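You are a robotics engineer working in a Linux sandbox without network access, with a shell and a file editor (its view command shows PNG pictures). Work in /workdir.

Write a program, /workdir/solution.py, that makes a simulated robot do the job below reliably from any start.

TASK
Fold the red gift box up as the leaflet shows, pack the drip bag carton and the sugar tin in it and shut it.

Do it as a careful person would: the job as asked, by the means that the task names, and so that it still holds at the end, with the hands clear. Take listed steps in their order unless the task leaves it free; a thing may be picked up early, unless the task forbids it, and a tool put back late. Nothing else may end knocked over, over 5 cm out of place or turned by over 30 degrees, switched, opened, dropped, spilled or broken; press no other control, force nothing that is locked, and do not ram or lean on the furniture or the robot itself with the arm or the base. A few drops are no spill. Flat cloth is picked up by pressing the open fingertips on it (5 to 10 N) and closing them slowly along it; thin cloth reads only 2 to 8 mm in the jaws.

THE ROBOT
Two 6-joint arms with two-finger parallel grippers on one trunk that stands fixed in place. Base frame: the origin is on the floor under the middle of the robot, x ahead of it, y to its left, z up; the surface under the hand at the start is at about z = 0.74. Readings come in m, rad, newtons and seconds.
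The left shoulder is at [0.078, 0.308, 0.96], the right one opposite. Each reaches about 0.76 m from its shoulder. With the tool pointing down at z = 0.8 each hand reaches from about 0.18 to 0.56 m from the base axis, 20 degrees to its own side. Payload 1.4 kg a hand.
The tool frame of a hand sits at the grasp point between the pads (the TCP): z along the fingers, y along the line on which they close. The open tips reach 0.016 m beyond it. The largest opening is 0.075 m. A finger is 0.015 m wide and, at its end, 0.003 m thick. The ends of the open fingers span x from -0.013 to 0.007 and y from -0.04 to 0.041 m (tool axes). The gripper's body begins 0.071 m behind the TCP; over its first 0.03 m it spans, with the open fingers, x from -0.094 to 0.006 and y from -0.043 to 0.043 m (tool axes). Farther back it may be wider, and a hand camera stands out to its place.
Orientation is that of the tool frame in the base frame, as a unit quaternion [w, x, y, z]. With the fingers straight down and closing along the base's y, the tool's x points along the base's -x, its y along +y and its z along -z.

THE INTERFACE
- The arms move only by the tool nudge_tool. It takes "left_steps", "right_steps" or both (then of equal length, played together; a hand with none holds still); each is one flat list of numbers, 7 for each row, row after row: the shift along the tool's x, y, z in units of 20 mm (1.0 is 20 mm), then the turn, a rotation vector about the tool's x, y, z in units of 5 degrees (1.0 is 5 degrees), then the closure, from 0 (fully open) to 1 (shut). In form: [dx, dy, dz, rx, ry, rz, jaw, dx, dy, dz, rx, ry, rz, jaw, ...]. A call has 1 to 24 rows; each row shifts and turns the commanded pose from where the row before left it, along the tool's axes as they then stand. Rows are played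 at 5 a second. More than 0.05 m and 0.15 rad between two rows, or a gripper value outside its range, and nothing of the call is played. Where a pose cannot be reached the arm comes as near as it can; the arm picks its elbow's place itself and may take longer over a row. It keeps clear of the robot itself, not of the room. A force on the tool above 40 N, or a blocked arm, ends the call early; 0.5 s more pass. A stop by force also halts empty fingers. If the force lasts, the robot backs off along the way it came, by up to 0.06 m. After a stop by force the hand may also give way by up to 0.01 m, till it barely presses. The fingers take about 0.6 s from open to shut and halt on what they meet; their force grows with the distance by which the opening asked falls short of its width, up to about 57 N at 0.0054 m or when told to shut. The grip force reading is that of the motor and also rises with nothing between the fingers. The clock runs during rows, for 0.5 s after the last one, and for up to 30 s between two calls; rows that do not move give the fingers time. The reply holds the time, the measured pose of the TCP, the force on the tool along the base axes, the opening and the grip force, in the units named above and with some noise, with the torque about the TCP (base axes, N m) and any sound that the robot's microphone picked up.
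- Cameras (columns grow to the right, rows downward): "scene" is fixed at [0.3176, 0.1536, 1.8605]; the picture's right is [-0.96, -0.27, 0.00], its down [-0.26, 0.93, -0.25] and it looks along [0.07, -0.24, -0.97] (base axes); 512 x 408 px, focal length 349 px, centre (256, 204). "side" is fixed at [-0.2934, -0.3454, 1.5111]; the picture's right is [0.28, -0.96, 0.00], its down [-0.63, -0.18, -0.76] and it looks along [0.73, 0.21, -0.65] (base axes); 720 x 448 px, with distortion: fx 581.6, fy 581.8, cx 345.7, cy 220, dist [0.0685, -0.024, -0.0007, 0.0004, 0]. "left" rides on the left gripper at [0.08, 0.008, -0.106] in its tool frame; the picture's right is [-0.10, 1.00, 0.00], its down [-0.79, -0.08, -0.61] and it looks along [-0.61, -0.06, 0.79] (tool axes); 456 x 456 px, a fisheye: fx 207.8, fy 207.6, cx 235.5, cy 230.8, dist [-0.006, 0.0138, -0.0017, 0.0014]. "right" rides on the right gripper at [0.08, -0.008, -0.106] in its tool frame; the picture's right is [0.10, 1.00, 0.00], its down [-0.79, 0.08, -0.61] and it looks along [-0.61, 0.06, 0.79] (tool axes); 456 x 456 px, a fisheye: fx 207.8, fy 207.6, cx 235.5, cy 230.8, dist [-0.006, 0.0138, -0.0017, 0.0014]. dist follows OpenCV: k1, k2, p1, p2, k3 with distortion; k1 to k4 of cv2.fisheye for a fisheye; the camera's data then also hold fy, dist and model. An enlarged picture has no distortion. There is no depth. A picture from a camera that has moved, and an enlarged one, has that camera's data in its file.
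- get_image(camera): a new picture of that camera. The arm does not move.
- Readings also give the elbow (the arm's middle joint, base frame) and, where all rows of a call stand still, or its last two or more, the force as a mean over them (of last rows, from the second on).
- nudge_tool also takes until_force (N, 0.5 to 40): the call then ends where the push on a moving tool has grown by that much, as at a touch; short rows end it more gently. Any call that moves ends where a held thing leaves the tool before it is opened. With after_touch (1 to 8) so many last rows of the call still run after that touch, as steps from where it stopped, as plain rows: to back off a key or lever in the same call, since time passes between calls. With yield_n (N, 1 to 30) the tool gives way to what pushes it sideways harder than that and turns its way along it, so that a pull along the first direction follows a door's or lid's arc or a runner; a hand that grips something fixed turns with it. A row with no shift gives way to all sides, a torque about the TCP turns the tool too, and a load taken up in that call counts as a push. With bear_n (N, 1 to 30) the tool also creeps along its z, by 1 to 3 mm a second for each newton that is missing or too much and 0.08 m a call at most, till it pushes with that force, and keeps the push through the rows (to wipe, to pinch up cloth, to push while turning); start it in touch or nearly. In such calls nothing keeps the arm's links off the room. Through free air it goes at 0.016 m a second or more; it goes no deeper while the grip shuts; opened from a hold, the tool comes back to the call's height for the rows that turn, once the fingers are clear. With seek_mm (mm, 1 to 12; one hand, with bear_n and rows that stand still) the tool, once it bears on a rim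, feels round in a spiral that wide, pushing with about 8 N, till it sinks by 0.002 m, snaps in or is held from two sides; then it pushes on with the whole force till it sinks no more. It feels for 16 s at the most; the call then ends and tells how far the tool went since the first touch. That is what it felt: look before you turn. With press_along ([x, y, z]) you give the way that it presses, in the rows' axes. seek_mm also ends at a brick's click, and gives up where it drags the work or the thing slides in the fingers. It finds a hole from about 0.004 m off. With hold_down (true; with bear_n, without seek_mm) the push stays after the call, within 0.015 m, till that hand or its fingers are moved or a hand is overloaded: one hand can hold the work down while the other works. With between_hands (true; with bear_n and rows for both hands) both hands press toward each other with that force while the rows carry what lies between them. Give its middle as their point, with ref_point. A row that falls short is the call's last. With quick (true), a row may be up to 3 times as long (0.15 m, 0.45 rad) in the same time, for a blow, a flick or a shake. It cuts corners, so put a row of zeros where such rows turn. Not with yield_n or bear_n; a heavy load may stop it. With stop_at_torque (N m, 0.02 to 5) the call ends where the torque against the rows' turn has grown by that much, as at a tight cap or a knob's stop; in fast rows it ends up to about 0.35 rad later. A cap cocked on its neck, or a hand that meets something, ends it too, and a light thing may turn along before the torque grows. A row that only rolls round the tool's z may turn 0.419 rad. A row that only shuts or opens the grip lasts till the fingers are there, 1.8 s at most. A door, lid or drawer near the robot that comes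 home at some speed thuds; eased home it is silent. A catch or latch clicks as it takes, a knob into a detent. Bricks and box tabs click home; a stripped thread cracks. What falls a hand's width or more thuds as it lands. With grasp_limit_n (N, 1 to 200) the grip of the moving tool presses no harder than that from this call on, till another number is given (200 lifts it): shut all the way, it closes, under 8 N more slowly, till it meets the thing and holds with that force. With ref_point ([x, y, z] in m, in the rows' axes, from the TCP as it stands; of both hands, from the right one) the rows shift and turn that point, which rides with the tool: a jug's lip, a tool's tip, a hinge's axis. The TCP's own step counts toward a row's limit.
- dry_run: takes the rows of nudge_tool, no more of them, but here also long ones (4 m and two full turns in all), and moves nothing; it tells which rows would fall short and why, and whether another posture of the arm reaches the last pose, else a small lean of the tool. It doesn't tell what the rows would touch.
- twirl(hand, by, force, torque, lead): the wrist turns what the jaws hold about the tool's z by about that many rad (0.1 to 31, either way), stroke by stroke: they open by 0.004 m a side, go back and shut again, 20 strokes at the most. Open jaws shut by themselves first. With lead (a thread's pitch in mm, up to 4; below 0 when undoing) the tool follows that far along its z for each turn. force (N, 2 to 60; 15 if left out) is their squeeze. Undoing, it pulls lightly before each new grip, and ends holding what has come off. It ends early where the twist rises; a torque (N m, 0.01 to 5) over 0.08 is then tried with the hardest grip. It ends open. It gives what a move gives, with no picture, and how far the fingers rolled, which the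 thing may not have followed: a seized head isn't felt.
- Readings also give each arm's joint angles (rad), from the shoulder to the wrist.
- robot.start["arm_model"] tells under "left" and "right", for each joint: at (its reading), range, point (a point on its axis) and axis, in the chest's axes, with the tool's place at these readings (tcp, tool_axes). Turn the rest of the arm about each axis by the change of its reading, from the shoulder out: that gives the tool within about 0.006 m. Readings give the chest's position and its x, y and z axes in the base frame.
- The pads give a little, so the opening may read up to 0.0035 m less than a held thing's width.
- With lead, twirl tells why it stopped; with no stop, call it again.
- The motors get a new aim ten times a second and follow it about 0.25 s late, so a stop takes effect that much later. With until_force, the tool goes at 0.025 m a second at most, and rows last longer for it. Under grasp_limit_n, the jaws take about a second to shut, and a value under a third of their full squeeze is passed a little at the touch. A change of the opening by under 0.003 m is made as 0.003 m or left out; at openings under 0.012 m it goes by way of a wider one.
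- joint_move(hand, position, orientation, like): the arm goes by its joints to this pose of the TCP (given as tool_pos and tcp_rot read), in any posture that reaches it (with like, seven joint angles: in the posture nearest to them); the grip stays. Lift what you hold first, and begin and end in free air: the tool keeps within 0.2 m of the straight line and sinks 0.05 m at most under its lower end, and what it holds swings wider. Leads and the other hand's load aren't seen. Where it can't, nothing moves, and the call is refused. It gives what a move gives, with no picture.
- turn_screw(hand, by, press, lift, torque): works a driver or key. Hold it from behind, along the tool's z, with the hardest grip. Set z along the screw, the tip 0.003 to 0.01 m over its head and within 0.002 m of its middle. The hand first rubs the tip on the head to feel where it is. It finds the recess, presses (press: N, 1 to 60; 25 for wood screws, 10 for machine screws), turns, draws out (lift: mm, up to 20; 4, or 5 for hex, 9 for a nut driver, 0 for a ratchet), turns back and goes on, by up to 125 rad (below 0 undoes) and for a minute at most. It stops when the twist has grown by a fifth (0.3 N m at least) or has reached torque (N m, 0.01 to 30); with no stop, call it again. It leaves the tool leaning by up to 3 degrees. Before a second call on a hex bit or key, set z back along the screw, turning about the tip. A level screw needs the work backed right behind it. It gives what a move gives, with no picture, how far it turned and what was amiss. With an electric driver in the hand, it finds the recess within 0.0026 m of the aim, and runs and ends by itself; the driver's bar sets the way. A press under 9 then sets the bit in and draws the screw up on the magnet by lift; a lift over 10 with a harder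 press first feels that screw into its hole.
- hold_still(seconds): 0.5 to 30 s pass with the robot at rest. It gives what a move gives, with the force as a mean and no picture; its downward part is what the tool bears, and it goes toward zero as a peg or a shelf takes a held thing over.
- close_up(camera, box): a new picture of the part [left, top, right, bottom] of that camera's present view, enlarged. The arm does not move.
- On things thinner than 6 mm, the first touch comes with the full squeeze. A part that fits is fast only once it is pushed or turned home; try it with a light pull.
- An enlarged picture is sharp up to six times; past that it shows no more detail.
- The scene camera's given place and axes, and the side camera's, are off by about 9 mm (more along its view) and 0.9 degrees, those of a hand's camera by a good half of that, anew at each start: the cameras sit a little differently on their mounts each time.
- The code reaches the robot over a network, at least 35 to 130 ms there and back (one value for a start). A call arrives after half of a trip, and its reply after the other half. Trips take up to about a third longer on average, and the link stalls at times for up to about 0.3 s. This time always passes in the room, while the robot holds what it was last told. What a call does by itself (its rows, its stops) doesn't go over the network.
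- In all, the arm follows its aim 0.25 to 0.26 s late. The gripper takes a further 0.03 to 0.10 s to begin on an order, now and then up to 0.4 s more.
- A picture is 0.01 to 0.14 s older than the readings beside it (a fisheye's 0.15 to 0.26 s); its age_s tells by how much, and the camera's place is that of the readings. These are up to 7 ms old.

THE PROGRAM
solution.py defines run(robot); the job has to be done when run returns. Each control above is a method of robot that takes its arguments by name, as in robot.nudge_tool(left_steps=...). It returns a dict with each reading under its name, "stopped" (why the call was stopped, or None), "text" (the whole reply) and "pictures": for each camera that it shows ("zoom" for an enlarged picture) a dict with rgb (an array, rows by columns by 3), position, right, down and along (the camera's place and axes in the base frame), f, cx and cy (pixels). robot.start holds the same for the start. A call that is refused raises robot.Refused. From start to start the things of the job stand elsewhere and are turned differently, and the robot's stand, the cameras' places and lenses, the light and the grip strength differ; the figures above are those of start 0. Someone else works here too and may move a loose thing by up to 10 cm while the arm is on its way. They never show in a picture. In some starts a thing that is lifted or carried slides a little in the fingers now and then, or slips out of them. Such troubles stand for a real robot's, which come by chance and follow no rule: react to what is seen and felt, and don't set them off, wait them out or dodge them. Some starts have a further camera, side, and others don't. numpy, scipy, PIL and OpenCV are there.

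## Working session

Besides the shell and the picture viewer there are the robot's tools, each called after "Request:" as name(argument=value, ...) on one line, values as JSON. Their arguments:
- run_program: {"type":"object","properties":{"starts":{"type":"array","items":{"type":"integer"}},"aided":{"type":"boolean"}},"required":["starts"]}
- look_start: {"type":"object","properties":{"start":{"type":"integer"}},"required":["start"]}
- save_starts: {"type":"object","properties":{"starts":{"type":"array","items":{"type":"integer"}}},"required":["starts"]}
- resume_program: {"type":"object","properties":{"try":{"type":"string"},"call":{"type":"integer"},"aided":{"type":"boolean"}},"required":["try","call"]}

Start 0 reads:
t: 0.0
left_tool_pos: [0.2864, 0.4271, 1.0033]
left_tcp_rot: [0.001, -0.001, 1.0, 0.006]
left_wrist_force: [-0.2, -0.4, 0.0]
left_torque: [0.0, 0.03, 0.0]
left_opening: 0.075
left_grip_force: 0.1
left_joint angles: [-0.433, 0.098, 0.0, 1.63, 1.407, 1.581, -0.433]
left_elbow: [0.1021, 0.3191, 1.223]
right_tool_pos: [0.3583, -0.251, 0.9518]
right_tcp_rot: [0.0, 0.0, 1.0, 0.002]
right_wrist_force: [-0.6, -0.7, -1.1]
right_torque: [-0.01, 0.01, -0.01]
right_opening: 0.075
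right_grip_force: 0.1
right_joint angles: [0.14, 0.284, 0.0, 1.611, 1.244, 1.567, 0.141]
right_elbow: [0.153, -0.2871, 1.213]
chest position: [0.0001, -0.0001, 0.96]
chest axes: [[1.0, -0.0002, 0.0], [0.0002, 1.0, 0.0], [0.0, 0.0, 1.0]]
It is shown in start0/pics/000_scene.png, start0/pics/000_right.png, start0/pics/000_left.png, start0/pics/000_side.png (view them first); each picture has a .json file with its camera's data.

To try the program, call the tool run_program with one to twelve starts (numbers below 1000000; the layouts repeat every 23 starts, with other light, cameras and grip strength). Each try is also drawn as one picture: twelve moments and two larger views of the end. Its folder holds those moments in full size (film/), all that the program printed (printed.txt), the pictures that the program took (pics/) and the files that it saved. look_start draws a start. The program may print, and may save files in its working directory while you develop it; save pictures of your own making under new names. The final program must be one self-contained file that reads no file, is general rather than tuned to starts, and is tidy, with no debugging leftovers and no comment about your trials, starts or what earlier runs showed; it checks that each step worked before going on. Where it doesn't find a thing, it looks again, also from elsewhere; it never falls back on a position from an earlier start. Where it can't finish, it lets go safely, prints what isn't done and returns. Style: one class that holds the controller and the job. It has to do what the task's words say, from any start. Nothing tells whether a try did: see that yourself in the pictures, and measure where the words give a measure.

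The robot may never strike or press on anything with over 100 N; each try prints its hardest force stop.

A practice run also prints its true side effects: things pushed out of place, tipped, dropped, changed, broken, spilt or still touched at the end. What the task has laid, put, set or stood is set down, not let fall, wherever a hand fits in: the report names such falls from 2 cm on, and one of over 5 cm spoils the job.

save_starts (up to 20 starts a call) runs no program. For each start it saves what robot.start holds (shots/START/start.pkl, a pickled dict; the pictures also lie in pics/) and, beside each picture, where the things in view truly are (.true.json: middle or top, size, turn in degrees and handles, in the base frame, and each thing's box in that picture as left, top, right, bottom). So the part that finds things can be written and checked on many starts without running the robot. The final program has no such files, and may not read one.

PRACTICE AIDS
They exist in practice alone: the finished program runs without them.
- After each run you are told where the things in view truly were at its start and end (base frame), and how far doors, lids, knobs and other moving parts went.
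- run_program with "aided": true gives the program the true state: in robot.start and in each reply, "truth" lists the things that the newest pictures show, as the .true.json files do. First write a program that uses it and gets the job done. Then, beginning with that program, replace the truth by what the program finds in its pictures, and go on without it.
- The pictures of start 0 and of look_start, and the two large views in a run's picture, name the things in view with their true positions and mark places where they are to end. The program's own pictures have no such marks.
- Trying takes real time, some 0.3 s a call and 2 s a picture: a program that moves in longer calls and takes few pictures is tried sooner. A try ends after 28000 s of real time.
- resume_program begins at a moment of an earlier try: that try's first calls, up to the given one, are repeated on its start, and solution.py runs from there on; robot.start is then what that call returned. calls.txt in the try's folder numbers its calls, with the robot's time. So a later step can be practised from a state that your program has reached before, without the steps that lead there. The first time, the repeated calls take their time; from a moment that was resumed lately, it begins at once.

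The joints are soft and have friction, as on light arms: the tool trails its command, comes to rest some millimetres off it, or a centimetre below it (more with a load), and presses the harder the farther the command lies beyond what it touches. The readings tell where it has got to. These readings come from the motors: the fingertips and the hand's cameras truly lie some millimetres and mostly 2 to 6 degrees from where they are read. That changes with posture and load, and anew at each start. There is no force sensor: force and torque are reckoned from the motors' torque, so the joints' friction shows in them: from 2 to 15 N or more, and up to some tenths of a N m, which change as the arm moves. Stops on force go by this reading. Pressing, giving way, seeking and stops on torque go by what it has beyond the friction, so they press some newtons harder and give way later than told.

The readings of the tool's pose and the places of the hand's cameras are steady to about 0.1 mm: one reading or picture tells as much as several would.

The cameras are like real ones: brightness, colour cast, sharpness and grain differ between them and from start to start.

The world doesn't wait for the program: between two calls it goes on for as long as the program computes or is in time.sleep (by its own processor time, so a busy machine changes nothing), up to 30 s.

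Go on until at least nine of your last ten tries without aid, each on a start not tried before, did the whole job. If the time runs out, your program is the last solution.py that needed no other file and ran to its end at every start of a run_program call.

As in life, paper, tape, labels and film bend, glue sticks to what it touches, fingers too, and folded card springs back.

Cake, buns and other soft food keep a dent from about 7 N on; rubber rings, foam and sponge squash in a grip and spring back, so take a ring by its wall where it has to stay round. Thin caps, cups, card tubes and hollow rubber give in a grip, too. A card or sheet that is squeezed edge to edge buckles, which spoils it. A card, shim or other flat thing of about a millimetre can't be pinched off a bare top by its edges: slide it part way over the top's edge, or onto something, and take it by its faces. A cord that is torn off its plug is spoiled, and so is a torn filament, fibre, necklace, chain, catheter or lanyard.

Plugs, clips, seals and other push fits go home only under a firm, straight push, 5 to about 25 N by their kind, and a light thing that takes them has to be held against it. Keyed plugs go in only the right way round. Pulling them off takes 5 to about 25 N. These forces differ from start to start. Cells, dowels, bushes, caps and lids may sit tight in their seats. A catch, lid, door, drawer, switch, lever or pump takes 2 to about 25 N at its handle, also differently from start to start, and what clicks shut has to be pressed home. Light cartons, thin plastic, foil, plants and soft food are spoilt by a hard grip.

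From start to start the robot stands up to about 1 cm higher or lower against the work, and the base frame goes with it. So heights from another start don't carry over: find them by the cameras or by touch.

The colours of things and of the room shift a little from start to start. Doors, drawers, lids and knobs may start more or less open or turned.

```bash
cd /workdir; ls -laR . | head -60; cat start0/pics/*.json; nproc; free -g; python3 -c "import cv2, scipy, numpy; print(cv2.__version__, scipy.__version__, numpy.__version__)"
```

```text
.:
total 16
drwxr-xr-x  4 agent agent 4096 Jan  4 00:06 .
drwxr-xr-x 22 root  root  4096 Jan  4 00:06 ..
drwxr-xr-x  2 agent agent 4096 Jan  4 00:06 pics
drwxr-xr-x  3 agent agent 4096 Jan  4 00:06 start0

./pics:
total 8
drwxr-xr-x 2 agent agent 4096 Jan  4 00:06 .
drwxr-xr-x 4 agent agent 4096 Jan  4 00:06 ..

./start0:
total 12
drwxr-xr-x 3 agent agent 4096 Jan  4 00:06 .
drwxr-xr-x 4 agent agent 4096 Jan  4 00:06 ..
drwxr-xr-x 2 agent agent 4096 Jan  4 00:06 pics

./start0/pics:
total 1360
drwxr-xr-x 2 agent agent   4096 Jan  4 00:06 .
drwxr-xr-x 3 agent agent   4096 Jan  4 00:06 ..
-rw-r--r-- 1 agent agent    274 Jan  1  1970 000_left.json
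-rw-r--r-- 1 agent agent 281327 Jan  1  1970 000_left.png
-rw-r--r-- 1 agent agent    274 Jan  1  1970 000_right.json
-rw-r--r-- 1 agent agent 295020 Jan  1  1970 000_right.png
-rw-r--r-- 1 agent agent    198 Jan  1  1970 000_scene.json
-rw-r--r-- 1 agent agent 358168 Jan  1  1970 000_scene.png
-rw-r--r-- 1 agent agent    278 Jan  1  1970 000_side.json
-rw-r--r-- 1 agent agent 422339 Jan  1  1970 000_side.png
{"position": [0.2062, 0.4327, 1.1098], "right": [0.0953, 0.9954, 0.0123], "down": [0.7868, -0.0829, 0.6116], "along": [0.6099, -0.0486, -0.791], "f": 207.8, "cx": 235.5, "cy": 230.8, "fy": 207.6, "dist": [-0.006, 0.0138, -0.0017, 0.0014], "model": "fisheye", "age_s": 0.221}{"position": [0.2786, -0.2599, 1.0577], "right": [-0.098, 0.9952, 0.0036], "down": [0.7873, 0.0752, 0.6119], "along": [0.6087, 0.0627, -0.7909], "f": 207.8, "cx": 235.5, "cy": 230.8, "fy": 207.6, "dist": [-0.006, 0.0138, -0.0017, 0.0014], "model": "fisheye", "age_s": 0.219}{"position": [0.3176, 0.1536, 1.8605], "right": [-0.9632, -0.2687, 0.0], "down": [-0.2604, 0.9335, -0.2464], "along": [0.0662, -0.2373, -0.9692], "f": 349.1, "cx": 256.0, "cy": 204.0, "age_s": 0.08}{"position": [-0.2934, -0.3454, 1.5111], "right": [0.2751, -0.9614, 0.0], "down": [-0.6285, -0.1798, -0.7568], "along": [0.7276, 0.2082, -0.6537], "f": 581.6, "cx": 345.7, "cy": 220.0, "fy": 581.8, "dist": [0.0685, -0.024, -0.0007, 0.0004, 0], "model": "radial", "age_s": 0.098}2
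               total        used        free      shared  buff/cache   available
Mem:               3           0           3           0           0           3
Swap:              0           0           0
4.12.0 1.16.1 2.3.5
```

View /workdir/start0/pics/000_scene.png

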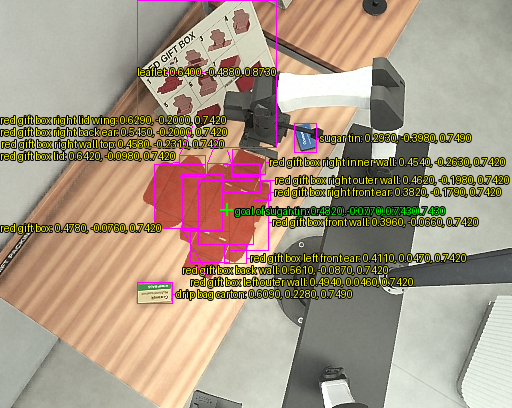

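View /workdir/start0/pics/000_side.png

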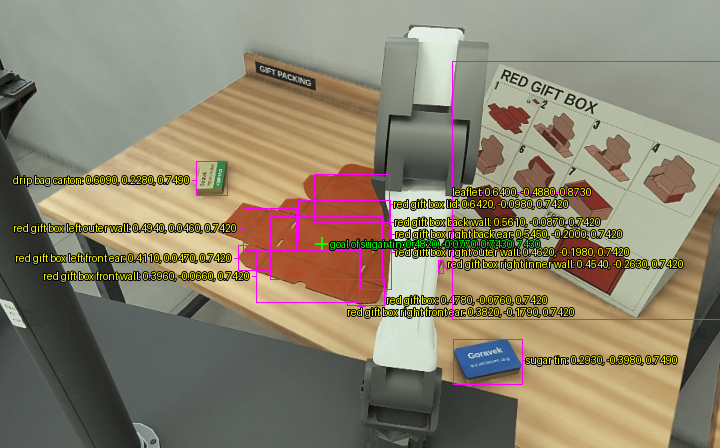

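View /workdir/start0/pics/000_left.png

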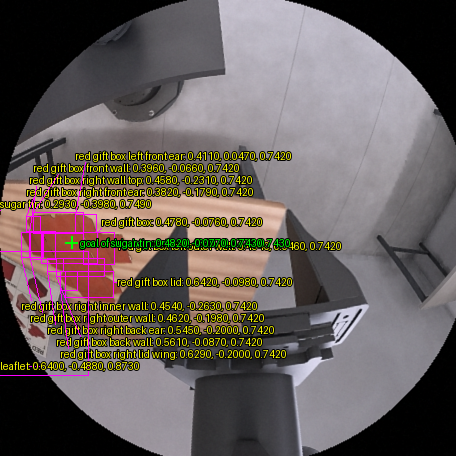

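View /workdir/start0/pics/000_right.png

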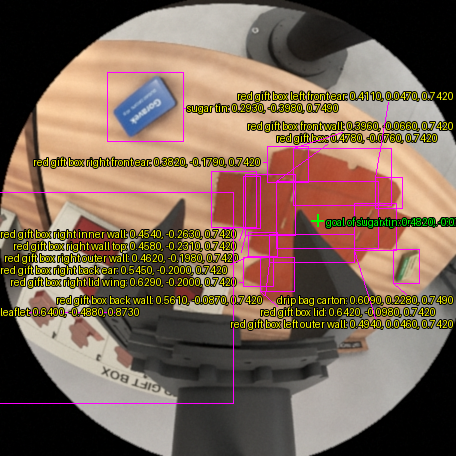

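Request:
save_starts(starts=[0,1,2,3,4,5,6,7,8,9,10,11])

```text
shots/0: start.pkl, pics/000_scene.true.json, pics/000_right.true.json, pics/000_left.true.json, pics/000_side.true.json
shots/1: start.pkl, pics/000_scene.true.json, pics/000_right.true.json, pics/000_left.true.json, pics/000_side.true.json
shots/2: start.pkl, pics/000_scene.true.json, pics/000_right.true.json, pics/000_left.true.json, pics/000_side.true.json
shots/3: start.pkl, pics/000_scene.true.json, pics/000_right.true.json, pics/000_left.true.json, pics/000_side.true.json
shots/4: start.pkl, pics/000_scene.true.json, pics/000_right.true.json, pics/000_left.true.json, pics/000_side.true.json
shots/5: start.pkl, pics/000_scene.true.json, pics/000_right.true.json, pics/000_left.true.json, pics/000_side.true.json
shots/6: start.pkl, pics/000_scene.true.json, pics/000_right.true.json, pics/000_left.true.json, pics/000_side.true.json
shots/7: start.pkl, pics/000_scene.true.json, pics/000_right.true.json, pics/000_left.true.json, pics/000_side.true.json
shots/8: start.pkl, pics/000_scene.true.json, pics/000_right.true.json, pics/000_left.true.json, pics/000_side.true.json
shots/9: start.pkl, pics/000_scene.true.json, pics/000_right.true.json, pics/000_left.true.json, pics/000_side.true.json
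shots/10: start.pkl, pics/000_scene.true.json, pics/000_right.true.json, pics/000_left.true.json, pics/000_side.true.json
shots/11: start.pkl, pics/000_scene.true.json, pics/000_right.true.json, pics/000_left.true.json, pics/000_side.true.json
```

Request:
save_starts(starts=[12,13,14,15,16,17,18,19,20,21,22])

```text
shots/12: start.pkl, pics/000_scene.true.json, pics/000_right.true.json, pics/000_left.true.json, pics/000_side.true.json
shots/13: start.pkl, pics/000_scene.true.json, pics/000_right.true.json, pics/000_left.true.json, pics/000_side.true.json
shots/14: start.pkl, pics/000_scene.true.json, pics/000_right.true.json, pics/000_left.true.json, pics/000_side.true.json
shots/15: start.pkl, pics/000_scene.true.json, pics/000_right.true.json, pics/000_left.true.json, pics/000_side.true.json
shots/16: start.pkl, pics/000_scene.true.json, pics/000_right.true.json, pics/000_left.true.json, pics/000_side.true.json
shots/17: start.pkl, pics/000_scene.true.json, pics/000_right.true.json, pics/000_left.true.json, pics/000_side.true.json
shots/18: start.pkl, pics/000_scene.true.json, pics/000_right.true.json, pics/000_left.true.json, pics/000_side.true.json
shots/19: start.pkl, pics/000_scene.true.json, pics/000_right.true.json, pics/000_left.true.json, pics/000_side.true.json
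shots/20: start.pkl, pics/000_scene.true.json, pics/000_right.true.json, pics/000_left.true.json, pics/000_side.true.json
shots/21: start.pkl, pics/000_scene.true.json, pics/000_right.true.json, pics/000_left.true.json, pics/000_side.true.json
shots/22: start.pkl, pics/000_scene.true.json, pics/000_right.true.json, pics/000_left.true.json, pics/000_side.true.json
```

```bash
cd /workdir; ls shots/0/pics; cat shots/0/pics/000_scene.true.json; echo; python3 -c "
import pickle
d=pickle.load(open('shots/0/start.pkl','rb'))
for k,v in d.items():
    if k!='pictures': print(k, repr(v))
for k,v in d['pictures'].items(): print(k, {a:(b if a!='rgb' else b.shape) for a,b in v.items()})
"
```

```text
000_left.json
000_left.png
000_left.true.json
000_right.json
000_right.png
000_right.true.json
000_scene.json
000_scene.png
000_scene.true.json
000_side.json
000_side.png
000_side.true.json
{"time_s": 0.0, "things": [{"name": "red gift box", "centre": [0.478, -0.076, 0.742], "size": [0.186, 0.108, 0.003], "yaw": -97.0, "tilt": 0, "foot_top_z": [0.74, 0.743], "box": [198, 180, 253, 244]}, {"name": "drip bag carton", "centre": [0.609, 0.228, 0.749], "size": [0.1, 0.055, 0.018], "yaw": 20.0, "tilt": 0, "foot_top_z": [0.74, 0.758], "box": [137, 282, 172, 303]}, {"name": "red gift box inside", "top": [0.482, -0.077, 0.743], "size": [0.142, 0.081], "yaw": -97.0}, {"name": "sugar tin", "centre": [0.293, -0.398, 0.749], "size": [0.091, 0.055, 0.018], "yaw": -60.0, "tilt": 0, "foot_top_z": [0.74, 0.758], "box": [294, 123, 316, 152]}, {"name": "red gift box right front ear", "centre": [0.382, -0.179, 0.742], "handles": [[0.384, -0.197, 0.742]], "moves": "turns", "axis": [-0.99, 0.13, 0.0], "pivot": [0.383, -0.155, 0.742], "now": -0.0, "shut_open": [90.0, 0.0], "box": [253, 181, 270, 200]}, {"name":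 "red gift box right inner wall", "centre": [0.454, -0.263, 0.742], "handles": [[0.451, -0.284, 0.742]], "moves": "turns", "axis": [-0.99, 0.13, 0.0], "pivot": [0.458, -0.234, 0.742], "now": 0.0, "shut_open": [90.0, 0.0], "box": [232, 149, 265, 174]}, {"name": "red gift box right wall top", "centre": [0.458, -0.231, 0.742], "moves": "turns", "axis": [-0.99, 0.13, 0.0], "pivot": [0.459, -0.227, 0.742], "now": 0.0, "shut_open": [90.0, 0.0], "box": [231, 163, 259, 176]}, {"name": "red gift box right outer wall", "centre": [0.462, -0.198, 0.742], "moves": "turns", "axis": [-0.99, 0.13, 0.0], "pivot": [0.466, -0.169, 0.742], "now": -0.0, "shut_open": [90.0, 0.0], "box": [223, 164, 260, 192]}, {"name": "red gift box front wall", "centre": [0.396, -0.066, 0.742], "moves": "turns", "axis": [0.13, 0.99, 0.0], "pivot": [0.425, -0.069, 0.742], "now": 0.0, "shut_open": [90.0, 0.0], "box": [229, 193, 268, 250]}, {"name": "red gift box right back ear", "centre": [0.545, -0.2, 0.742], "handles": [[0.539, -0.217, 0.742]], "moves": "turns", "axis": [-0.99, 0.13, 0.0], "pivot": [0.55, -0.176, 0.742], "now": 0.0, "shut_open": [90.0, 0.0], "box": [207, 163, 227, 180]}, {"name": "red gift box back wall", "centre": [0.561, -0.087, 0.742], "moves": "turns", "axis": [-0.13, -0.99, 0.0], "pivot": [0.532, -0.083, 0.742], "now": -0.0, "shut_open": [90.0, 0.0], "box": [182, 174, 222, 230]}, {"name": "red gift box right lid wing", "centre": [0.629, -0.2, 0.742], "handles": [[0.638, -0.222, 0.742]], "moves": "turns", "axis": [-0.99, 0.13, 0.0], "pivot": [0.63, -0.179, 0.742], "now": 0.0, "shut_open": [90.0, 0.0], "box": [179, 155, 205, 176]}, {"name": "red gift box left front ear", "centre": [0.411, 0.047, 0.742], "handles": [[0.417, 0.064, 0.742]], "moves": "turns", "axis": [0.99, -0.13, 0.0], "pivot":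 [0.406, 0.024, 0.742], "now": -0.0, "shut_open": [90.0, 0.0], "box": [224, 244, 246, 263]}, {"name": "leaflet", "centre": [0.64, -0.488, 0.873], "size": [0.42, 0.193, 0.265], "yaw": -119.0, "tilt": 0, "foot_top_z": [0.74, 1.005], "box": [137, 0, 276, 147]}, {"name": "red gift box lid", "centre": [0.642, -0.098, 0.742], "moves": "turns", "axis": [-0.13, -0.99, 0.0], "pivot": [0.59, -0.091, 0.742], "now": -0.0, "shut_open": [90.0, 0.0], "box": [154, 164, 205, 221]}, {"name": "red gift box left outer wall", "centre": [0.494, 0.046, 0.742], "moves": "turns", "axis": [0.99, -0.13, 0.0], "pivot": [0.49, 0.016, 0.742], "now": -0.0, "shut_open": [90.0, 0.0], "box": [190, 231, 229, 262]}]}
stopped None
text 't: 0.0\nleft_tool_pos: [0.2864, 0.4271, 1.0033]\nleft_tcp_rot: [0.001, -0.001, 1.0, 0.006]\nleft_wrist_force: [-0.2, -0.4, 0.0]\nleft_torque: [0.0, 0.03, 0.0]\nleft_opening: 0.075\nleft_grip_force: 0.1\nleft_joint angles: [-0.433, 0.098, 0.0, 1.63, 1.407, 1.581, -0.433]\nleft_elbow: [0.1021, 0.3191, 1.223]\nright_tool_pos: [0.3583, -0.251, 0.9518]\nright_tcp_rot: [0.0, 0.0, 1.0, 0.002]\nright_wrist_force: [-0.6, -0.7, -1.1]\nright_torque: [-0.01, 0.01, -0.01]\nright_opening: 0.075\nright_grip_force: 0.1\nright_joint angles: [0.14, 0.284, 0.0, 1.611, 1.244, 1.567, 0.141]\nright_elbow: [0.153, -0.2871, 1.213]\nchest position: [0.0001, -0.0001, 0.96]\nchest axes: [[1.0, -0.0002, 0.0], [0.0002, 1.0, 0.0], [0.0, 0.0, 1.0]]'
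t 0.0
left_tool_pos [0.2864, 0.4271, 1.0033]
left_tcp_rot [0.001, -0.001, 1.0, 0.006]
left_wrist_force [-0.2, -0.4, 0.0]
left_torque [0.0, 0.03, 0.0]
left_opening 0.075
left_grip_force 0.1
left_joint angles [-0.433, 0.098, 0.0, 1.63, 1.407, 1.581, -0.433]
left_elbow [0.1021, 0.3191, 1.223]
right_tool_pos [0.3583, -0.251, 0.9518]
right_tcp_rot [0.0, 0.0, 1.0, 0.002]
right_wrist_force [-0.6, -0.7, -1.1]
right_torque [-0.01, 0.01, -0.01]
right_opening 0.075
right_grip_force 0.1
right_joint angles [0.14, 0.284, 0.0, 1.611, 1.244, 1.567, 0.141]
right_elbow [0.153, -0.2871, 1.213]
chest position [0.0001, -0.0001, 0.96]
chest axes [[1.0, -0.0002, 0.0], [0.0002, 1.0, 0.0], [0.0, 0.0, 1.0]]
arm_model {'left': {'at': [-0.43354, 0.09774, 0.0, 1.62979, 1.40708, 1.58162, -0.43232], 'range': [[-2.58309, 3.01942], [-1.53589, 2.05949], [0.0, 0.0], [0.03491, 3.05433], [-1.53589, 1.53589], [0.03491, 3.10669], [-2.05949, 2.05949]], 'point': [[0.06, 0.3, -0.0409], [0.0782, 0.3084, 0.0], [0.0782, 0.3084, 0.0], [0.1016, 0.3192, 0.2627], [0.3297, 0.4248, 0.2837], [0.366, 0.4417, 0.21], [0.3302, 0.4255, 0.1744]], 'axis': [[0.0, 0.0, -1.0], [-0.4202, 0.9075, 0.0], [0.0, 0.0, 0.0], [-0.4202, 0.9075, 0.0], [-0.4202, 0.9075, 0.0], [0.9074, 0.4201, 0.0069], [-0.0017, -0.0127, 0.9999]], 'slides': [False, False, False, False, False, False, False], 'tcp': [0.2864, 0.4271, 0.0434], 'tool_axes': [[-1.0, -0.0013, -0.0017], [-0.0013, 0.9999, 0.0127], [0.0017, 0.0127, -0.9999]]}, 'right': {'at': [0.1405, 0.28519, 0.0, 1.61024, 1.24529, 1.56696, 0.14085], 'range': [[-2.58309, 3.01942], [-1.53589, 2.05949], [0.0, 0.0], [0.03491, 3.05433], [-1.53589, 1.53589], [0.03491, 3.10669], [-2.05949, 2.05949]], 'point': [[0.06, -0.3, -0.0409], [0.0798, -0.2972, 0.0], [0.0798, -0.2972, 0.0], [0.1534, -0.2868, 0.2533], [0.4022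, -0.2516, 0.2321], [0.4414, -0.2461, 0.1581], [0.4023, -0.2515, 0.1228]], 'axis': [[0.0, 0.0, 1.0], [-0.14, 0.9902, 0.0], [0.0, 0.0, 0.0], [-0.14, 0.9902, 0.0], [-0.14, 0.9902, 0.0], [-0.9902, -0.14, -0.0009], [0.0004, 0.004, -1.0]], 'slides': [False, False, False, False, False, False, False], 'tcp': [0.3584, -0.2509, -0.0083], 'tool_axes': [[-1.0, 0.0004, -0.0004], [0.0004, 1.0, 0.004], [0.0004, 0.004, -1.0]]}}
scene {'position': array([0.3176, 0.1536, 1.8605]), 'right': array([-0.9632, -0.2687,  0.    ]), 'down': array([-0.2604,  0.9335, -0.2464]), 'along': array([ 0.0662, -0.2373, -0.9692]), 'f': 349.1, 'cx': 256.0, 'cy': 204.0, 'age_s': 0.08, 'rgb': (408, 512, 3)}
right {'position': array([ 0.2786, -0.2599,  1.0577]), 'right': array([-0.098 ,  0.9952,  0.0036]), 'down': array([0.7873, 0.0752, 0.6119]), 'along': array([ 0.6087,  0.0627, -0.7909]), 'f': 207.8, 'cx': 235.5, 'cy': 230.8, 'fy': 207.6, 'dist': array([-0.006 ,  0.0138, -0.0017,  0.0014]), 'model': 'fisheye', 'age_s': 0.219, 'rgb': (456, 456, 3)}
left {'position': array([0.2062, 0.4327, 1.1098]), 'right': array([0.0953, 0.9954, 0.0123]), 'down': array([ 0.7868, -0.0829,  0.6116]), 'along': array([ 0.6099, -0.0486, -0.791 ]), 'f': 207.8, 'cx': 235.5, 'cy': 230.8, 'fy': 207.6, 'dist': array([-0.006 ,  0.0138, -0.0017,  0.0014]), 'model': 'fisheye', 'age_s': 0.221, 'rgb': (456, 456, 3)}
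side {'position': array([-0.2934, -0.3454,  1.5111]), 'right': array([ 0.2751, -0.9614,  0.    ]), 'down': array([-0.6285, -0.1798, -0.7568]), 'along': array([ 0.7276,  0.2082, -0.6537]), 'f': 581.6, 'cx': 345.7, 'cy': 220.0, 'fy': 581.8, 'dist': array([ 0.0685, -0.024 , -0.0007,  0.0004,  0.    ]), 'model': 'radial', 'age_s': 0.098, 'rgb': (448, 720, 3)}
```

```bash
cd /workdir; python3 -c "
import json,glob,pickle
for s in range(23):
    th={}
    for f in glob.glob(f'shots/{s}/pics/*.true.json'):
        for t in json.load(open(f))['things']: th[t['name']]=t
    d=pickle.load(open(f'shots/{s}/start.pkl','rb'))
    print(s, list(d['pictures']), d['left_tool_pos'], d['right_tool_pos'])
    for n,t in th.items():
        if 'size' in t: print('    ',n,t.get('centre',t.get('top')),t['size'],t['yaw'], t.get('foot_top_z'))
    print('    ', len([n for n in th if 'moves' in th[n]]))
"
python3 -c "
from PIL import Image
W=Image.new('RGB',(512*4,408*3))
for s in range(12):
    W.paste(Image.open(f'/workdir/shots/{s}/pics/000_scene.png'),((s%4)*512,(s//4)*408))
W.save('/workdir/m0.png')
W=Image.new('RGB',(512*4,408*3))
for s in range(12,23):
    W.paste(Image.open(f'/workdir/shots/{s}/pics/000_scene.png'),((s%4)*512,((s-12)//4)*408))
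W.save('/workdir/m1.png')
"
```

```text
0 ['scene', 'right', 'left', 'side'] [0.2864, 0.4271, 1.0033] [0.3583, -0.251, 0.9518]
     red gift box [0.478, -0.076, 0.742] [0.186, 0.108, 0.003] -97.0 [0.74, 0.743]
     drip bag carton [0.609, 0.228, 0.749] [0.1, 0.055, 0.018] 20.0 [0.74, 0.758]
     red gift box inside [0.482, -0.077, 0.743] [0.142, 0.081] -97.0 None
     sugar tin [0.293, -0.398, 0.749] [0.091, 0.055, 0.018] -60.0 [0.74, 0.758]
     leaflet [0.64, -0.488, 0.873] [0.42, 0.193, 0.265] -119.0 [0.74, 1.005]
     11
1 ['scene', 'right', 'left', 'side'] [0.2646, 0.4561, 1.0095] [0.259, -0.4697, 1.0193]
     red gift box [0.446, -0.007, 0.747] [0.186, 0.108, 0.003] -59.0 [0.745, 0.748]
     drip bag carton [0.507, 0.315, 0.754] [0.1, 0.055, 0.018] -146.0 [0.745, 0.763]
     red gift box inside [0.45, -0.005, 0.748] [0.142, 0.081] -59.0 None
     sugar tin [0.461, -0.354, 0.754] [0.091, 0.055, 0.018] -160.0 [0.745, 0.763]
     2
2 ['scene', 'right', 'left', 'side'] [0.3559, 0.1721, 0.9499] [0.3587, -0.1649, 0.9492]
     red gift box [0.315, 0.004, 0.74] [0.186, 0.108, 0.003] -73.0 [0.738, 0.741]
     drip bag carton [0.353, 0.331, 0.747] [0.1, 0.055, 0.018] -40.0 [0.738, 0.756]
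     red gift box inside [0.318, 0.005, 0.741] [0.142, 0.081] -73.0 None
     sugar tin [0.501, -0.225, 0.747] [0.091, 0.055, 0.018] -54.0 [0.738, 0.756]
     12
3 ['scene', 'right', 'left', 'side'] [0.2503, 0.4762, 0.9888] [0.3166, -0.106, 0.9845]
     red gift box [0.42, 0.067, 0.751] [0.186, 0.108, 0.003] -150.0 [0.749, 0.752]
     drip bag carton [0.504, 0.302, 0.758] [0.1, 0.055, 0.018] -64.0 [0.749, 0.767]
     red gift box inside [0.422, 0.063, 0.752] [0.142, 0.081] -150.0 None
     sugar tin [0.289, -0.351, 0.758] [0.091, 0.055, 0.018] 56.0 [0.749, 0.767]
     12
4 ['scene', 'right', 'left', 'side'] [0.3554, 0.2856, 0.9532] [0.3229, -0.0846, 0.9531]
     red gift box [0.344, 0.077, 0.742] [0.186, 0.108, 0.003] -51.0 [0.741, 0.744]
     drip bag carton [0.375, 0.367, 0.75] [0.1, 0.055, 0.018] -17.0 [0.741, 0.759]
     red gift box inside [0.347, 0.08, 0.744] [0.142, 0.081] -51.0 None
     sugar tin [0.5, -0.23, 0.75] [0.091, 0.055, 0.018] -4.0 [0.741, 0.759]
     12
5 ['scene', 'right', 'left', 'side'] [0.3165, 0.1033, 0.9562] [0.3185, -0.533, 0.9558]
     red gift box [0.436, -0.041, 0.746] [0.186, 0.108, 0.003] -61.0 [0.744, 0.747]
     drip bag carton [0.412, 0.249, 0.753] [0.1, 0.055, 0.018] -156.0 [0.744, 0.762]
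     red gift box inside [0.44, -0.039, 0.747] [0.142, 0.081] -61.0 None
     sugar tin [0.654, -0.212, 0.753] [0.091, 0.055, 0.018] 38.0 [0.744, 0.762]
     12
6 ['scene', 'right', 'left', 'side'] [0.2605, 0.0872, 0.9938] [0.2497, -0.4815, 0.9583]
     red gift box [0.525, -0.054, 0.748] [0.186, 0.108, 0.003] 65.0 [0.747, 0.75]
     drip bag carton [0.443, 0.302, 0.756] [0.1, 0.055, 0.018] 60.0 [0.747, 0.765]
     red gift box inside [0.521, -0.052, 0.75] [0.142, 0.081] 65.0 None
     sugar tin [0.522, -0.341, 0.756] [0.091, 0.055, 0.018] 30.0 [0.747, 0.765]
     12
7 ['scene', 'right', 'left', 'side'] [0.3576, 0.4847, 0.9446] [0.3895, -0.214, 0.9432]
     red gift box [0.482, -0.034, 0.733] [0.186, 0.108, 0.003] -168.0 [0.732, 0.735]
     drip bag carton [0.461, 0.22, 0.741] [0.1, 0.055, 0.018] -179.0 [0.732, 0.75]
     red gift box inside [0.483, -0.038, 0.735] [0.142, 0.081] -168.0 None
     sugar tin [0.384, -0.451, 0.741] [0.091, 0.055, 0.018] -155.0 [0.732, 0.75]
     12
8 ['scene', 'right', 'left', 'side'] [0.261, 0.0771, 1.0054] [0.2934, -0.5644, 0.9465]
     red gift box [0.482, -0.076, 0.735] [0.186, 0.108, 0.003] 70.0 [0.733, 0.736]
     drip bag carton [0.408, 0.232, 0.742] [0.1, 0.055, 0.018] -128.0 [0.733, 0.751]
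     red gift box inside [0.478, -0.075, 0.736] [0.142, 0.081] 70.0 None
     sugar tin [0.644, -0.37, 0.742] [0.091, 0.055, 0.018] 164.0 [0.733, 0.751]
     12
9 ['scene', 'right', 'left', 'side'] [0.3347, 0.2122, 0.9919] [0.352, -0.4861, 0.9508]
     red gift box [0.378, 0.034, 0.741] [0.186, 0.108, 0.003] -80.0 [0.74, 0.743]
     drip bag carton [0.294, 0.412, 0.749] [0.1, 0.055, 0.018] 19.0 [0.74, 0.758]
     red gift box inside [0.382, 0.035, 0.743] [0.142, 0.081] -80.0 None
     sugar tin [0.476, -0.268, 0.749] [0.091, 0.055, 0.018] 172.0 [0.74, 0.758]
     12
10 ['scene', 'right', 'left', 'side'] [0.2955, 0.1554, 1.0269] [0.2527, -0.1032, 1.0107]
     red gift box [0.391, 0.075, 0.744] [0.186, 0.108, 0.003] -155.0 [0.743, 0.746]
     drip bag carton [0.296, 0.278, 0.752] [0.1, 0.055, 0.018] -76.0 [0.743, 0.761]
     red gift box inside [0.393, 0.071, 0.746] [0.142, 0.081] -155.0 None
     sugar tin [0.333, -0.326, 0.752] [0.091, 0.055, 0.018] 20.0 [0.743, 0.761]
     12
11 ['scene', 'right', 'left', 'side'] [0.3462, 0.1934, 0.9436] [0.3682, -0.1421, 0.9431]
     red gift box [0.494, 0.01, 0.733] [0.186, 0.108, 0.003] 45.0 [0.731, 0.734]
     drip bag carton [0.363, 0.36, 0.74] [0.1, 0.055, 0.018] 77.0 [0.731, 0.749]
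     red gift box inside [0.491, 0.013, 0.734] [0.142, 0.081] 45.0 None
     sugar tin [0.417, -0.281, 0.74] [0.091, 0.055, 0.018] -50.0 [0.731, 0.749]
     12
12 ['scene', 'right', 'left', 'side'] [0.3156, 0.1087, 0.9535] [0.2437, -0.486, 1.0085]
     red gift box [0.455, -0.039, 0.742] [0.186, 0.108, 0.003] -60.0 [0.741, 0.744]
     drip bag carton [0.406, 0.241, 0.75] [0.1, 0.055, 0.018] 102.0 [0.741, 0.759]
     red gift box inside [0.459, -0.037, 0.744] [0.142, 0.081] -60.0 None
     sugar tin [0.349, -0.364, 0.75] [0.091, 0.055, 0.018] 79.0 [0.741, 0.759]
     12
13 ['scene', 'right', 'left', 'side'] [0.3119, 0.1216, 0.9938] [0.2946, -0.1578, 1.0069]
     red gift box [0.446, -0.037, 0.745] [0.186, 0.108, 0.003] -130.0 [0.744, 0.747]
     drip bag carton [0.416, 0.281, 0.753] [0.1, 0.055, 0.018] 88.0 [0.744, 0.762]
     red gift box inside [0.449, -0.04, 0.747] [0.142, 0.081] -130.0 None
     sugar tin [0.42, -0.396, 0.753] [0.091, 0.055, 0.018] 155.0 [0.744, 0.762]
     12
14 ['scene', 'right', 'left', 'side'] [0.2977, 0.4001, 0.9593] [0.2765, -0.1866, 1.015]
     red gift box [0.492, -0.134, 0.751] [0.186, 0.108, 0.003] -117.0 [0.749, 0.752]
     drip bag carton [0.565, 0.169, 0.758] [0.1, 0.055, 0.018] 153.0 [0.749, 0.767]
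     red gift box inside [0.495, -0.136, 0.752] [0.142, 0.081] -117.0 None
     sugar tin [0.391, -0.475, 0.758] [0.091, 0.055, 0.018] -38.0 [0.749, 0.767]
     12
15 ['scene', 'right', 'left', 'side'] [0.2616, 0.0762, 1.0076] [0.2803, -0.1817, 1.0202]
     red gift box [0.315, -0.066, 0.732] [0.186, 0.108, 0.003] -125.0 [0.73, 0.733]
     drip bag carton [0.386, 0.316, 0.739] [0.1, 0.055, 0.018] 177.0 [0.73, 0.748]
     red gift box inside [0.318, -0.068, 0.733] [0.142, 0.081] -125.0 None
     sugar tin [0.406, -0.397, 0.739] [0.091, 0.055, 0.018] -25.0 [0.73, 0.748]
     12
16 ['scene', 'right', 'left', 'side'] [0.3426, 0.1948, 0.951] [0.285, -0.4294, 0.991]
     red gift box [0.468, 0.072, 0.741] [0.186, 0.108, 0.003] -87.0 [0.739, 0.742]
     drip bag carton [0.386, 0.417, 0.748] [0.1, 0.055, 0.018] -130.0 [0.739, 0.757]
     red gift box inside [0.472, 0.072, 0.742] [0.142, 0.081] -87.0 None
     sugar tin [0.488, -0.264, 0.748] [0.091, 0.055, 0.018] 111.0 [0.739, 0.757]
     12
17 ['scene', 'right', 'left', 'side'] [0.3603, 0.1595, 0.9447] [0.3329, -0.5178, 0.9458]
     red gift box [0.453, 0.034, 0.734] [0.186, 0.108, 0.003] -119.0 [0.733, 0.736]
     drip bag carton [0.445, 0.295, 0.742] [0.1, 0.055, 0.018] -78.0 [0.733, 0.751]
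     red gift box inside [0.457, 0.032, 0.736] [0.142, 0.081] -119.0 None
     sugar tin [0.56, -0.33, 0.742] [0.091, 0.055, 0.018] 86.0 [0.733, 0.751]
     12
18 ['scene', 'right', 'left', 'side'] [0.3328, 0.2089, 0.9537] [0.324, -0.0771, 0.9542]
     red gift box [0.377, 0.014, 0.744] [0.186, 0.108, 0.003] -37.0 [0.742, 0.745]
     drip bag carton [0.378, 0.374, 0.751] [0.1, 0.055, 0.018] 43.0 [0.742, 0.76]
     red gift box inside [0.379, 0.017, 0.745] [0.142, 0.081] -37.0 None
     sugar tin [0.557, -0.22, 0.751] [0.091, 0.055, 0.018] 47.0 [0.742, 0.76]
     12
19 ['scene', 'right', 'left', 'side'] [0.2975, 0.3987, 0.9831] [0.3223, -0.2278, 0.9498]
     red gift box [0.477, -0.127, 0.74] [0.186, 0.108, 0.003] -102.0 [0.738, 0.741]
     drip bag carton [0.622, 0.164, 0.747] [0.1, 0.055, 0.018] 149.0 [0.738, 0.756]
     red gift box inside [0.481, -0.128, 0.741] [0.142, 0.081] -102.0 None
     sugar tin [0.4, -0.504, 0.747] [0.091, 0.055, 0.018] 148.0 [0.738, 0.756]
     12
20 ['scene', 'right', 'left', 'side'] [0.3245, 0.0795, 0.9441] [0.286, -0.1714, 1.0215]
     red gift box [0.402, -0.038, 0.733] [0.186, 0.108, 0.003] -139.0 [0.732, 0.735]
     drip bag carton [0.358, 0.25, 0.741] [0.1, 0.055, 0.018] 63.0 [0.732, 0.75]
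     red gift box inside [0.405, -0.041, 0.735] [0.142, 0.081] -139.0 None
     sugar tin [0.383, -0.338, 0.741] [0.091, 0.055, 0.018] 166.0 [0.732, 0.75]
     12
21 ['scene', 'right', 'left', 'side'] [0.2559, 0.099, 1.0142] [0.3072, -0.1316, 0.9765]
     red gift box [0.458, -0.028, 0.743] [0.186, 0.108, 0.003] -107.0 [0.741, 0.744]
     drip bag carton [0.478, 0.31, 0.75] [0.1, 0.055, 0.018] 95.0 [0.741, 0.759]
     red gift box inside [0.462, -0.029, 0.744] [0.142, 0.081] -107.0 None
     sugar tin [0.367, -0.343, 0.75] [0.091, 0.055, 0.018] -140.0 [0.741, 0.759]
     12
22 ['scene', 'right', 'left', 'side'] [0.2368, 0.4949, 1.0182] [0.3559, -0.482, 0.9485]
     red gift box [0.458, 0.075, 0.739] [0.186, 0.108, 0.003] -86.0 [0.737, 0.74]
     drip bag carton [0.508, 0.422, 0.746] [0.1, 0.055, 0.018] -132.0 [0.737, 0.755]
     red gift box inside [0.462, 0.076, 0.74] [0.142, 0.081] -86.0 None
     sugar tin [0.518, -0.292, 0.746] [0.091, 0.055, 0.018] 41.0 [0.737, 0.755]
     4
```

View /workdir/m0.png

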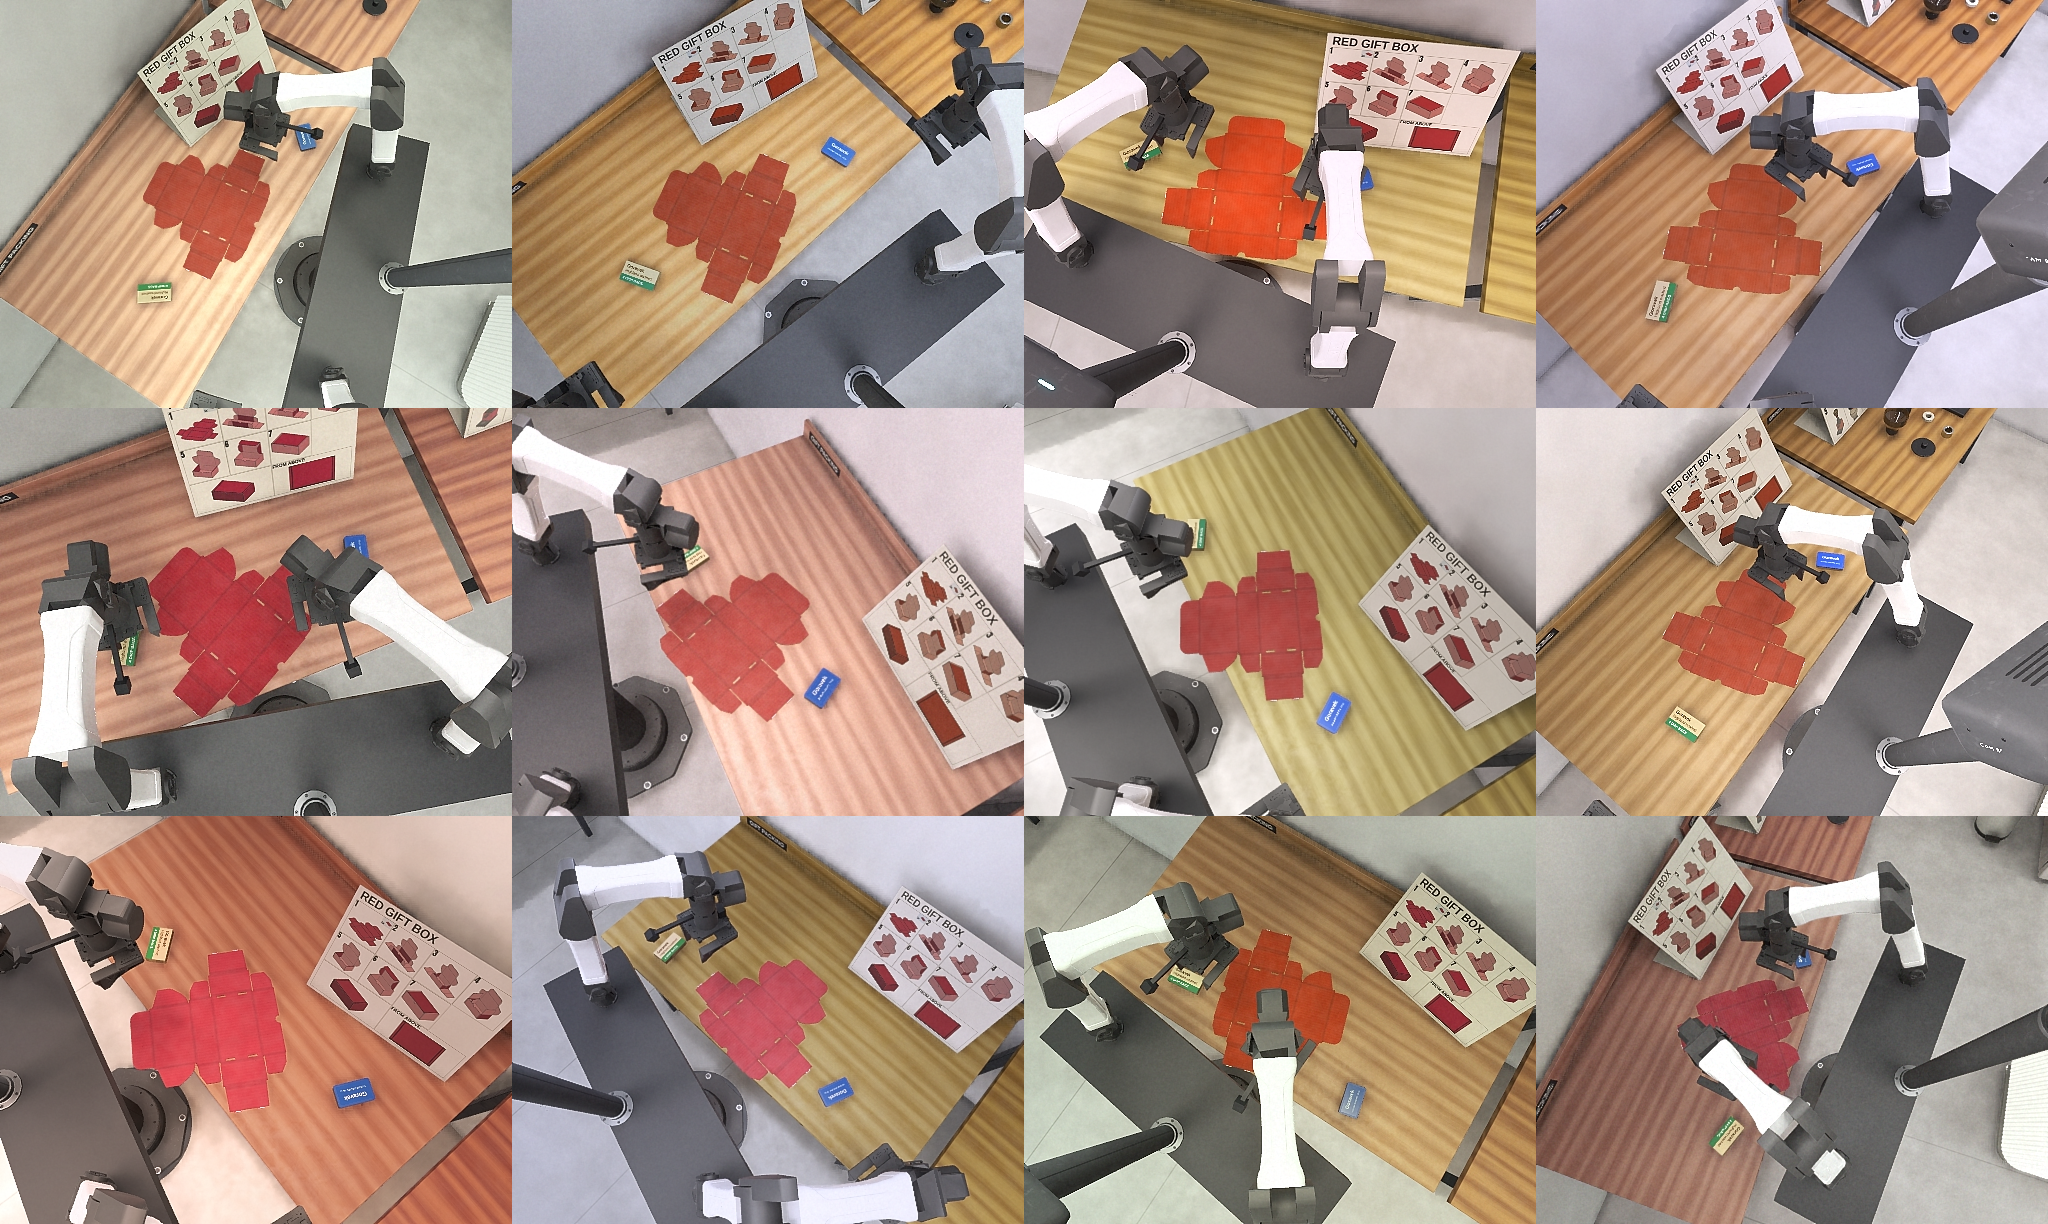

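```bash
cd /workdir; cat > solution.py <<'E'
import json
def run(robot):
    print(robot.start.get('truth'))
    print([a for a in dir(robot) if not a.startswith('_')])
    r=robot.close_up(camera='scene', box=[135,0,315,150])
    print(r)
    r=robot.close_up(camera='scene', box=[145,30,230,100])
    r=robot.close_up(camera='scene', box=[205,0,290,70])
    r=robot.close_up(camera='scene', box=[165,55,250,135])
    r=robot.close_up(camera='scene', box=[215,40,305,115])
    r=robot.close_up(camera='scene', box=[125,145,305,315])
E
```

```text
(no output)
```

Request:
run_program(starts=[1], aided=true)

```text
start 1: the program ran to its end; ended at 1 s after 6 calls; force stops 0; side effects: none; picture: runs/003_start1/film.png
truly, at the start (base frame, m): red gift box middle [0.446, -0.007, 0.747], turned -59.0 degrees; drip bag carton middle [0.507, 0.315, 0.754], turned -146.0 degrees; red gift box inside top [0.45, -0.005, 0.748], turned -59.0 degrees; sugar tin middle [0.461, -0.354, 0.754], turned -160.0 degrees; red gift box left inner wall middle [0.348, 0.154, 0.747], turned to 0.0 degrees (shut 90.0, open 0.0); red gift box left wall top middle [0.365, 0.127, 0.747], turned to 0.0 degrees (shut 90.0, open 0.0)
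truly, at the end (base frame, m): red gift box middle [0.446, -0.007, 0.747], turned -59.0 degrees; drip bag carton middle [0.507, 0.315, 0.754], turned -146.0 degrees; red gift box inside top [0.45, -0.005, 0.748], turned -59.0 degrees; sugar tin middle [0.461, -0.354, 0.754], turned -160.0 degrees; red gift box left inner wall middle [0.348, 0.154, 0.747], turned to 0.0 degrees (shut 90.0, open 0.0); red gift box left wall top middle [0.365, 0.127, 0.747], turned to 0.0 degrees (shut 90.0, open 0.0)
truly, parts that move: red gift box left inner wall turns from 90 (shut) to 0 (open) degrees: 0 at the start, 0 to 0 on the way, 0 at the end; red gift box left wall top turns from 90 (shut) to 0 (open) degrees: 0 at the start, 0 to 0 on the way, 0 at the end
, 0.52, 0.0], 'pivot': [0.367, 0.124, 0.747], 'now': 0.0, 'shut_open': [90.0, 0.0]}]
['Refused', 'start']
{'stopped': None, 'text': '2.72 times; it has an f, cx and cy of its own', '2.72 times; it has an f, cx and cy of its own': '', 'truth': [{'name': 'red gift box', 'centre': [0.446, -0.007, 0.747], 'size': [0.186, 0.108, 0.003], 'yaw': -59.0, 'tilt': 0, 'foot_top_z': [0.745, 0.748]}, {'name': 'drip bag carton', 'centre': [0.507, 0.315, 0.754], 'size': [0.1, 0.055, 0.018], 'yaw': -146.0, 'tilt': 0, 'foot_top_z': [0.745, 0.763]}, {'name': 'red gift box inside', 'top': [0.45, -0.005, 0.748], 'size': [0.142, 0.081], 'yaw': -59.0}, {'name': 'sugar tin', 'centre': [0.461, -0.354, 0.754], 'size': [0.091, 0.055, 0.018], 'yaw': -160.0, 'tilt': 0, 'foot_top_z': [0.745, 0.763]}, {'name': 'red gift box left inner wall', 'centre': [0.348, 0.154, 0.747], 'handles': [[0.337, 0.172, 0.747]], 'moves': 'turns', 'axis': [0.85, 0.52, 0.0], 'pivot': [0.364, 0.129, 0.747], 'now': 0.0, 'shut_open': [90.0, 0.0]}, {'name': 'red gift box left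 wall top', 'centre': [0.365, 0.127, 0.747], 'moves': 'turns', 'axis': [0.85, 0.52, 0.0], 'pivot': [0.367, 0.124, 0.747], 'now': 0.0, 'shut_open': [90.0, 0.0]}], 'pictures': {'zoom': {'position': array([0.2555, 0.0418, 1.8627]), 'right': array([-0.5835, -0.8121,  0.    ]), 'down': array([-0.7947,  0.571 , -0.2062]), 'along': array([ 0.1675, -0.1203, -0.9785]), 'f': 1062.7, 'cx': 340.3, 'cy': 554.9, 'age_s': 0.112, 'rgb': array([[[145, 149, 162],
        [157, 162, 170],
        [156, 160, 167],
        ...,
        [158, 113,  64],
        [161, 114,  65],
        [161, 114,  63]],

       [[153, 158, 171],
        [156, 161, 172],
        [155, 160, 170],
        ...,
        [157, 110,  63],
        [157, 107,  61],
        [156, 108,  63]],

       [[152, 158, 170],
        [158, 161, 173],
        [160, 162, 175],
        ...,
        [157, 112,  66],
        [157, 109,  64],
        [155, 107,  62]],

       ...,

       [[162, 116,  66],
        [159, 114,  65],
        [161, 114,  66],
        ...,
        [ 72, 111, 184],
        [216, 254, 255],
        [ 42,  82, 158]],

       [[160, 115,  63],
        [156, 111,  62],
        [157, 111,  62],
        ...,
        [198, 228, 255],
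        [ 49,  81, 137],
        [182, 216, 255]],

       [[157, 112,  63],
        [153, 110,  60],
        [157, 112,  64],
        ...,
        [156, 180, 218],
        [206, 234, 255],
        [ 79, 116, 175]]], shape=(408, 512, 3), dtype=uint8)}}}
```

```bash
cd /workdir; ls runs/003_start1 runs/003_start1/*/; python3 -c "
from PIL import Image
import glob
fs=sorted(glob.glob('runs/003_start1/pics/*zoom.png'))
print(fs)
W=Image.new('RGB',(1024*2,816*2))
for i,f in enumerate(fs[1:5]):
    W.paste(Image.open(f).resize((1024,816),Image.LANCZOS),((i%2)*1024,(i//2)*816))
W.save('m0.png')
Image.open(fs[5]).resize((1280,1020),Image.LANCZOS).save('m2.png')
"
```

```text
runs/003_start1:
calls.txt
film
film.png
pics
printed.txt
solution.py

runs/003_start1/film/:
00_0s.png
01_0s.png
02_0s.png
03_0s.png
04_0s.png
05_0s.png
06_1s.png
07_1s.png
08_1s.png
09_1s.png
10_1s.png
11_1s.png

runs/003_start1/pics/:
000_left.json
000_left.png
000_right.json
000_right.png
000_scene.json
000_scene.png
000_side.json
000_side.png
001_zoom.json
001_zoom.png
002_zoom.json
002_zoom.png
003_zoom.json
003_zoom.png
004_zoom.json
004_zoom.png
005_zoom.json
005_zoom.png
006_zoom.json
006_zoom.png
['runs/003_start1/pics/001_zoom.png', 'runs/003_start1/pics/002_zoom.png', 'runs/003_start1/pics/003_zoom.png', 'runs/003_start1/pics/004_zoom.png', 'runs/003_start1/pics/005_zoom.png', 'runs/003_start1/pics/006_zoom.png']
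```

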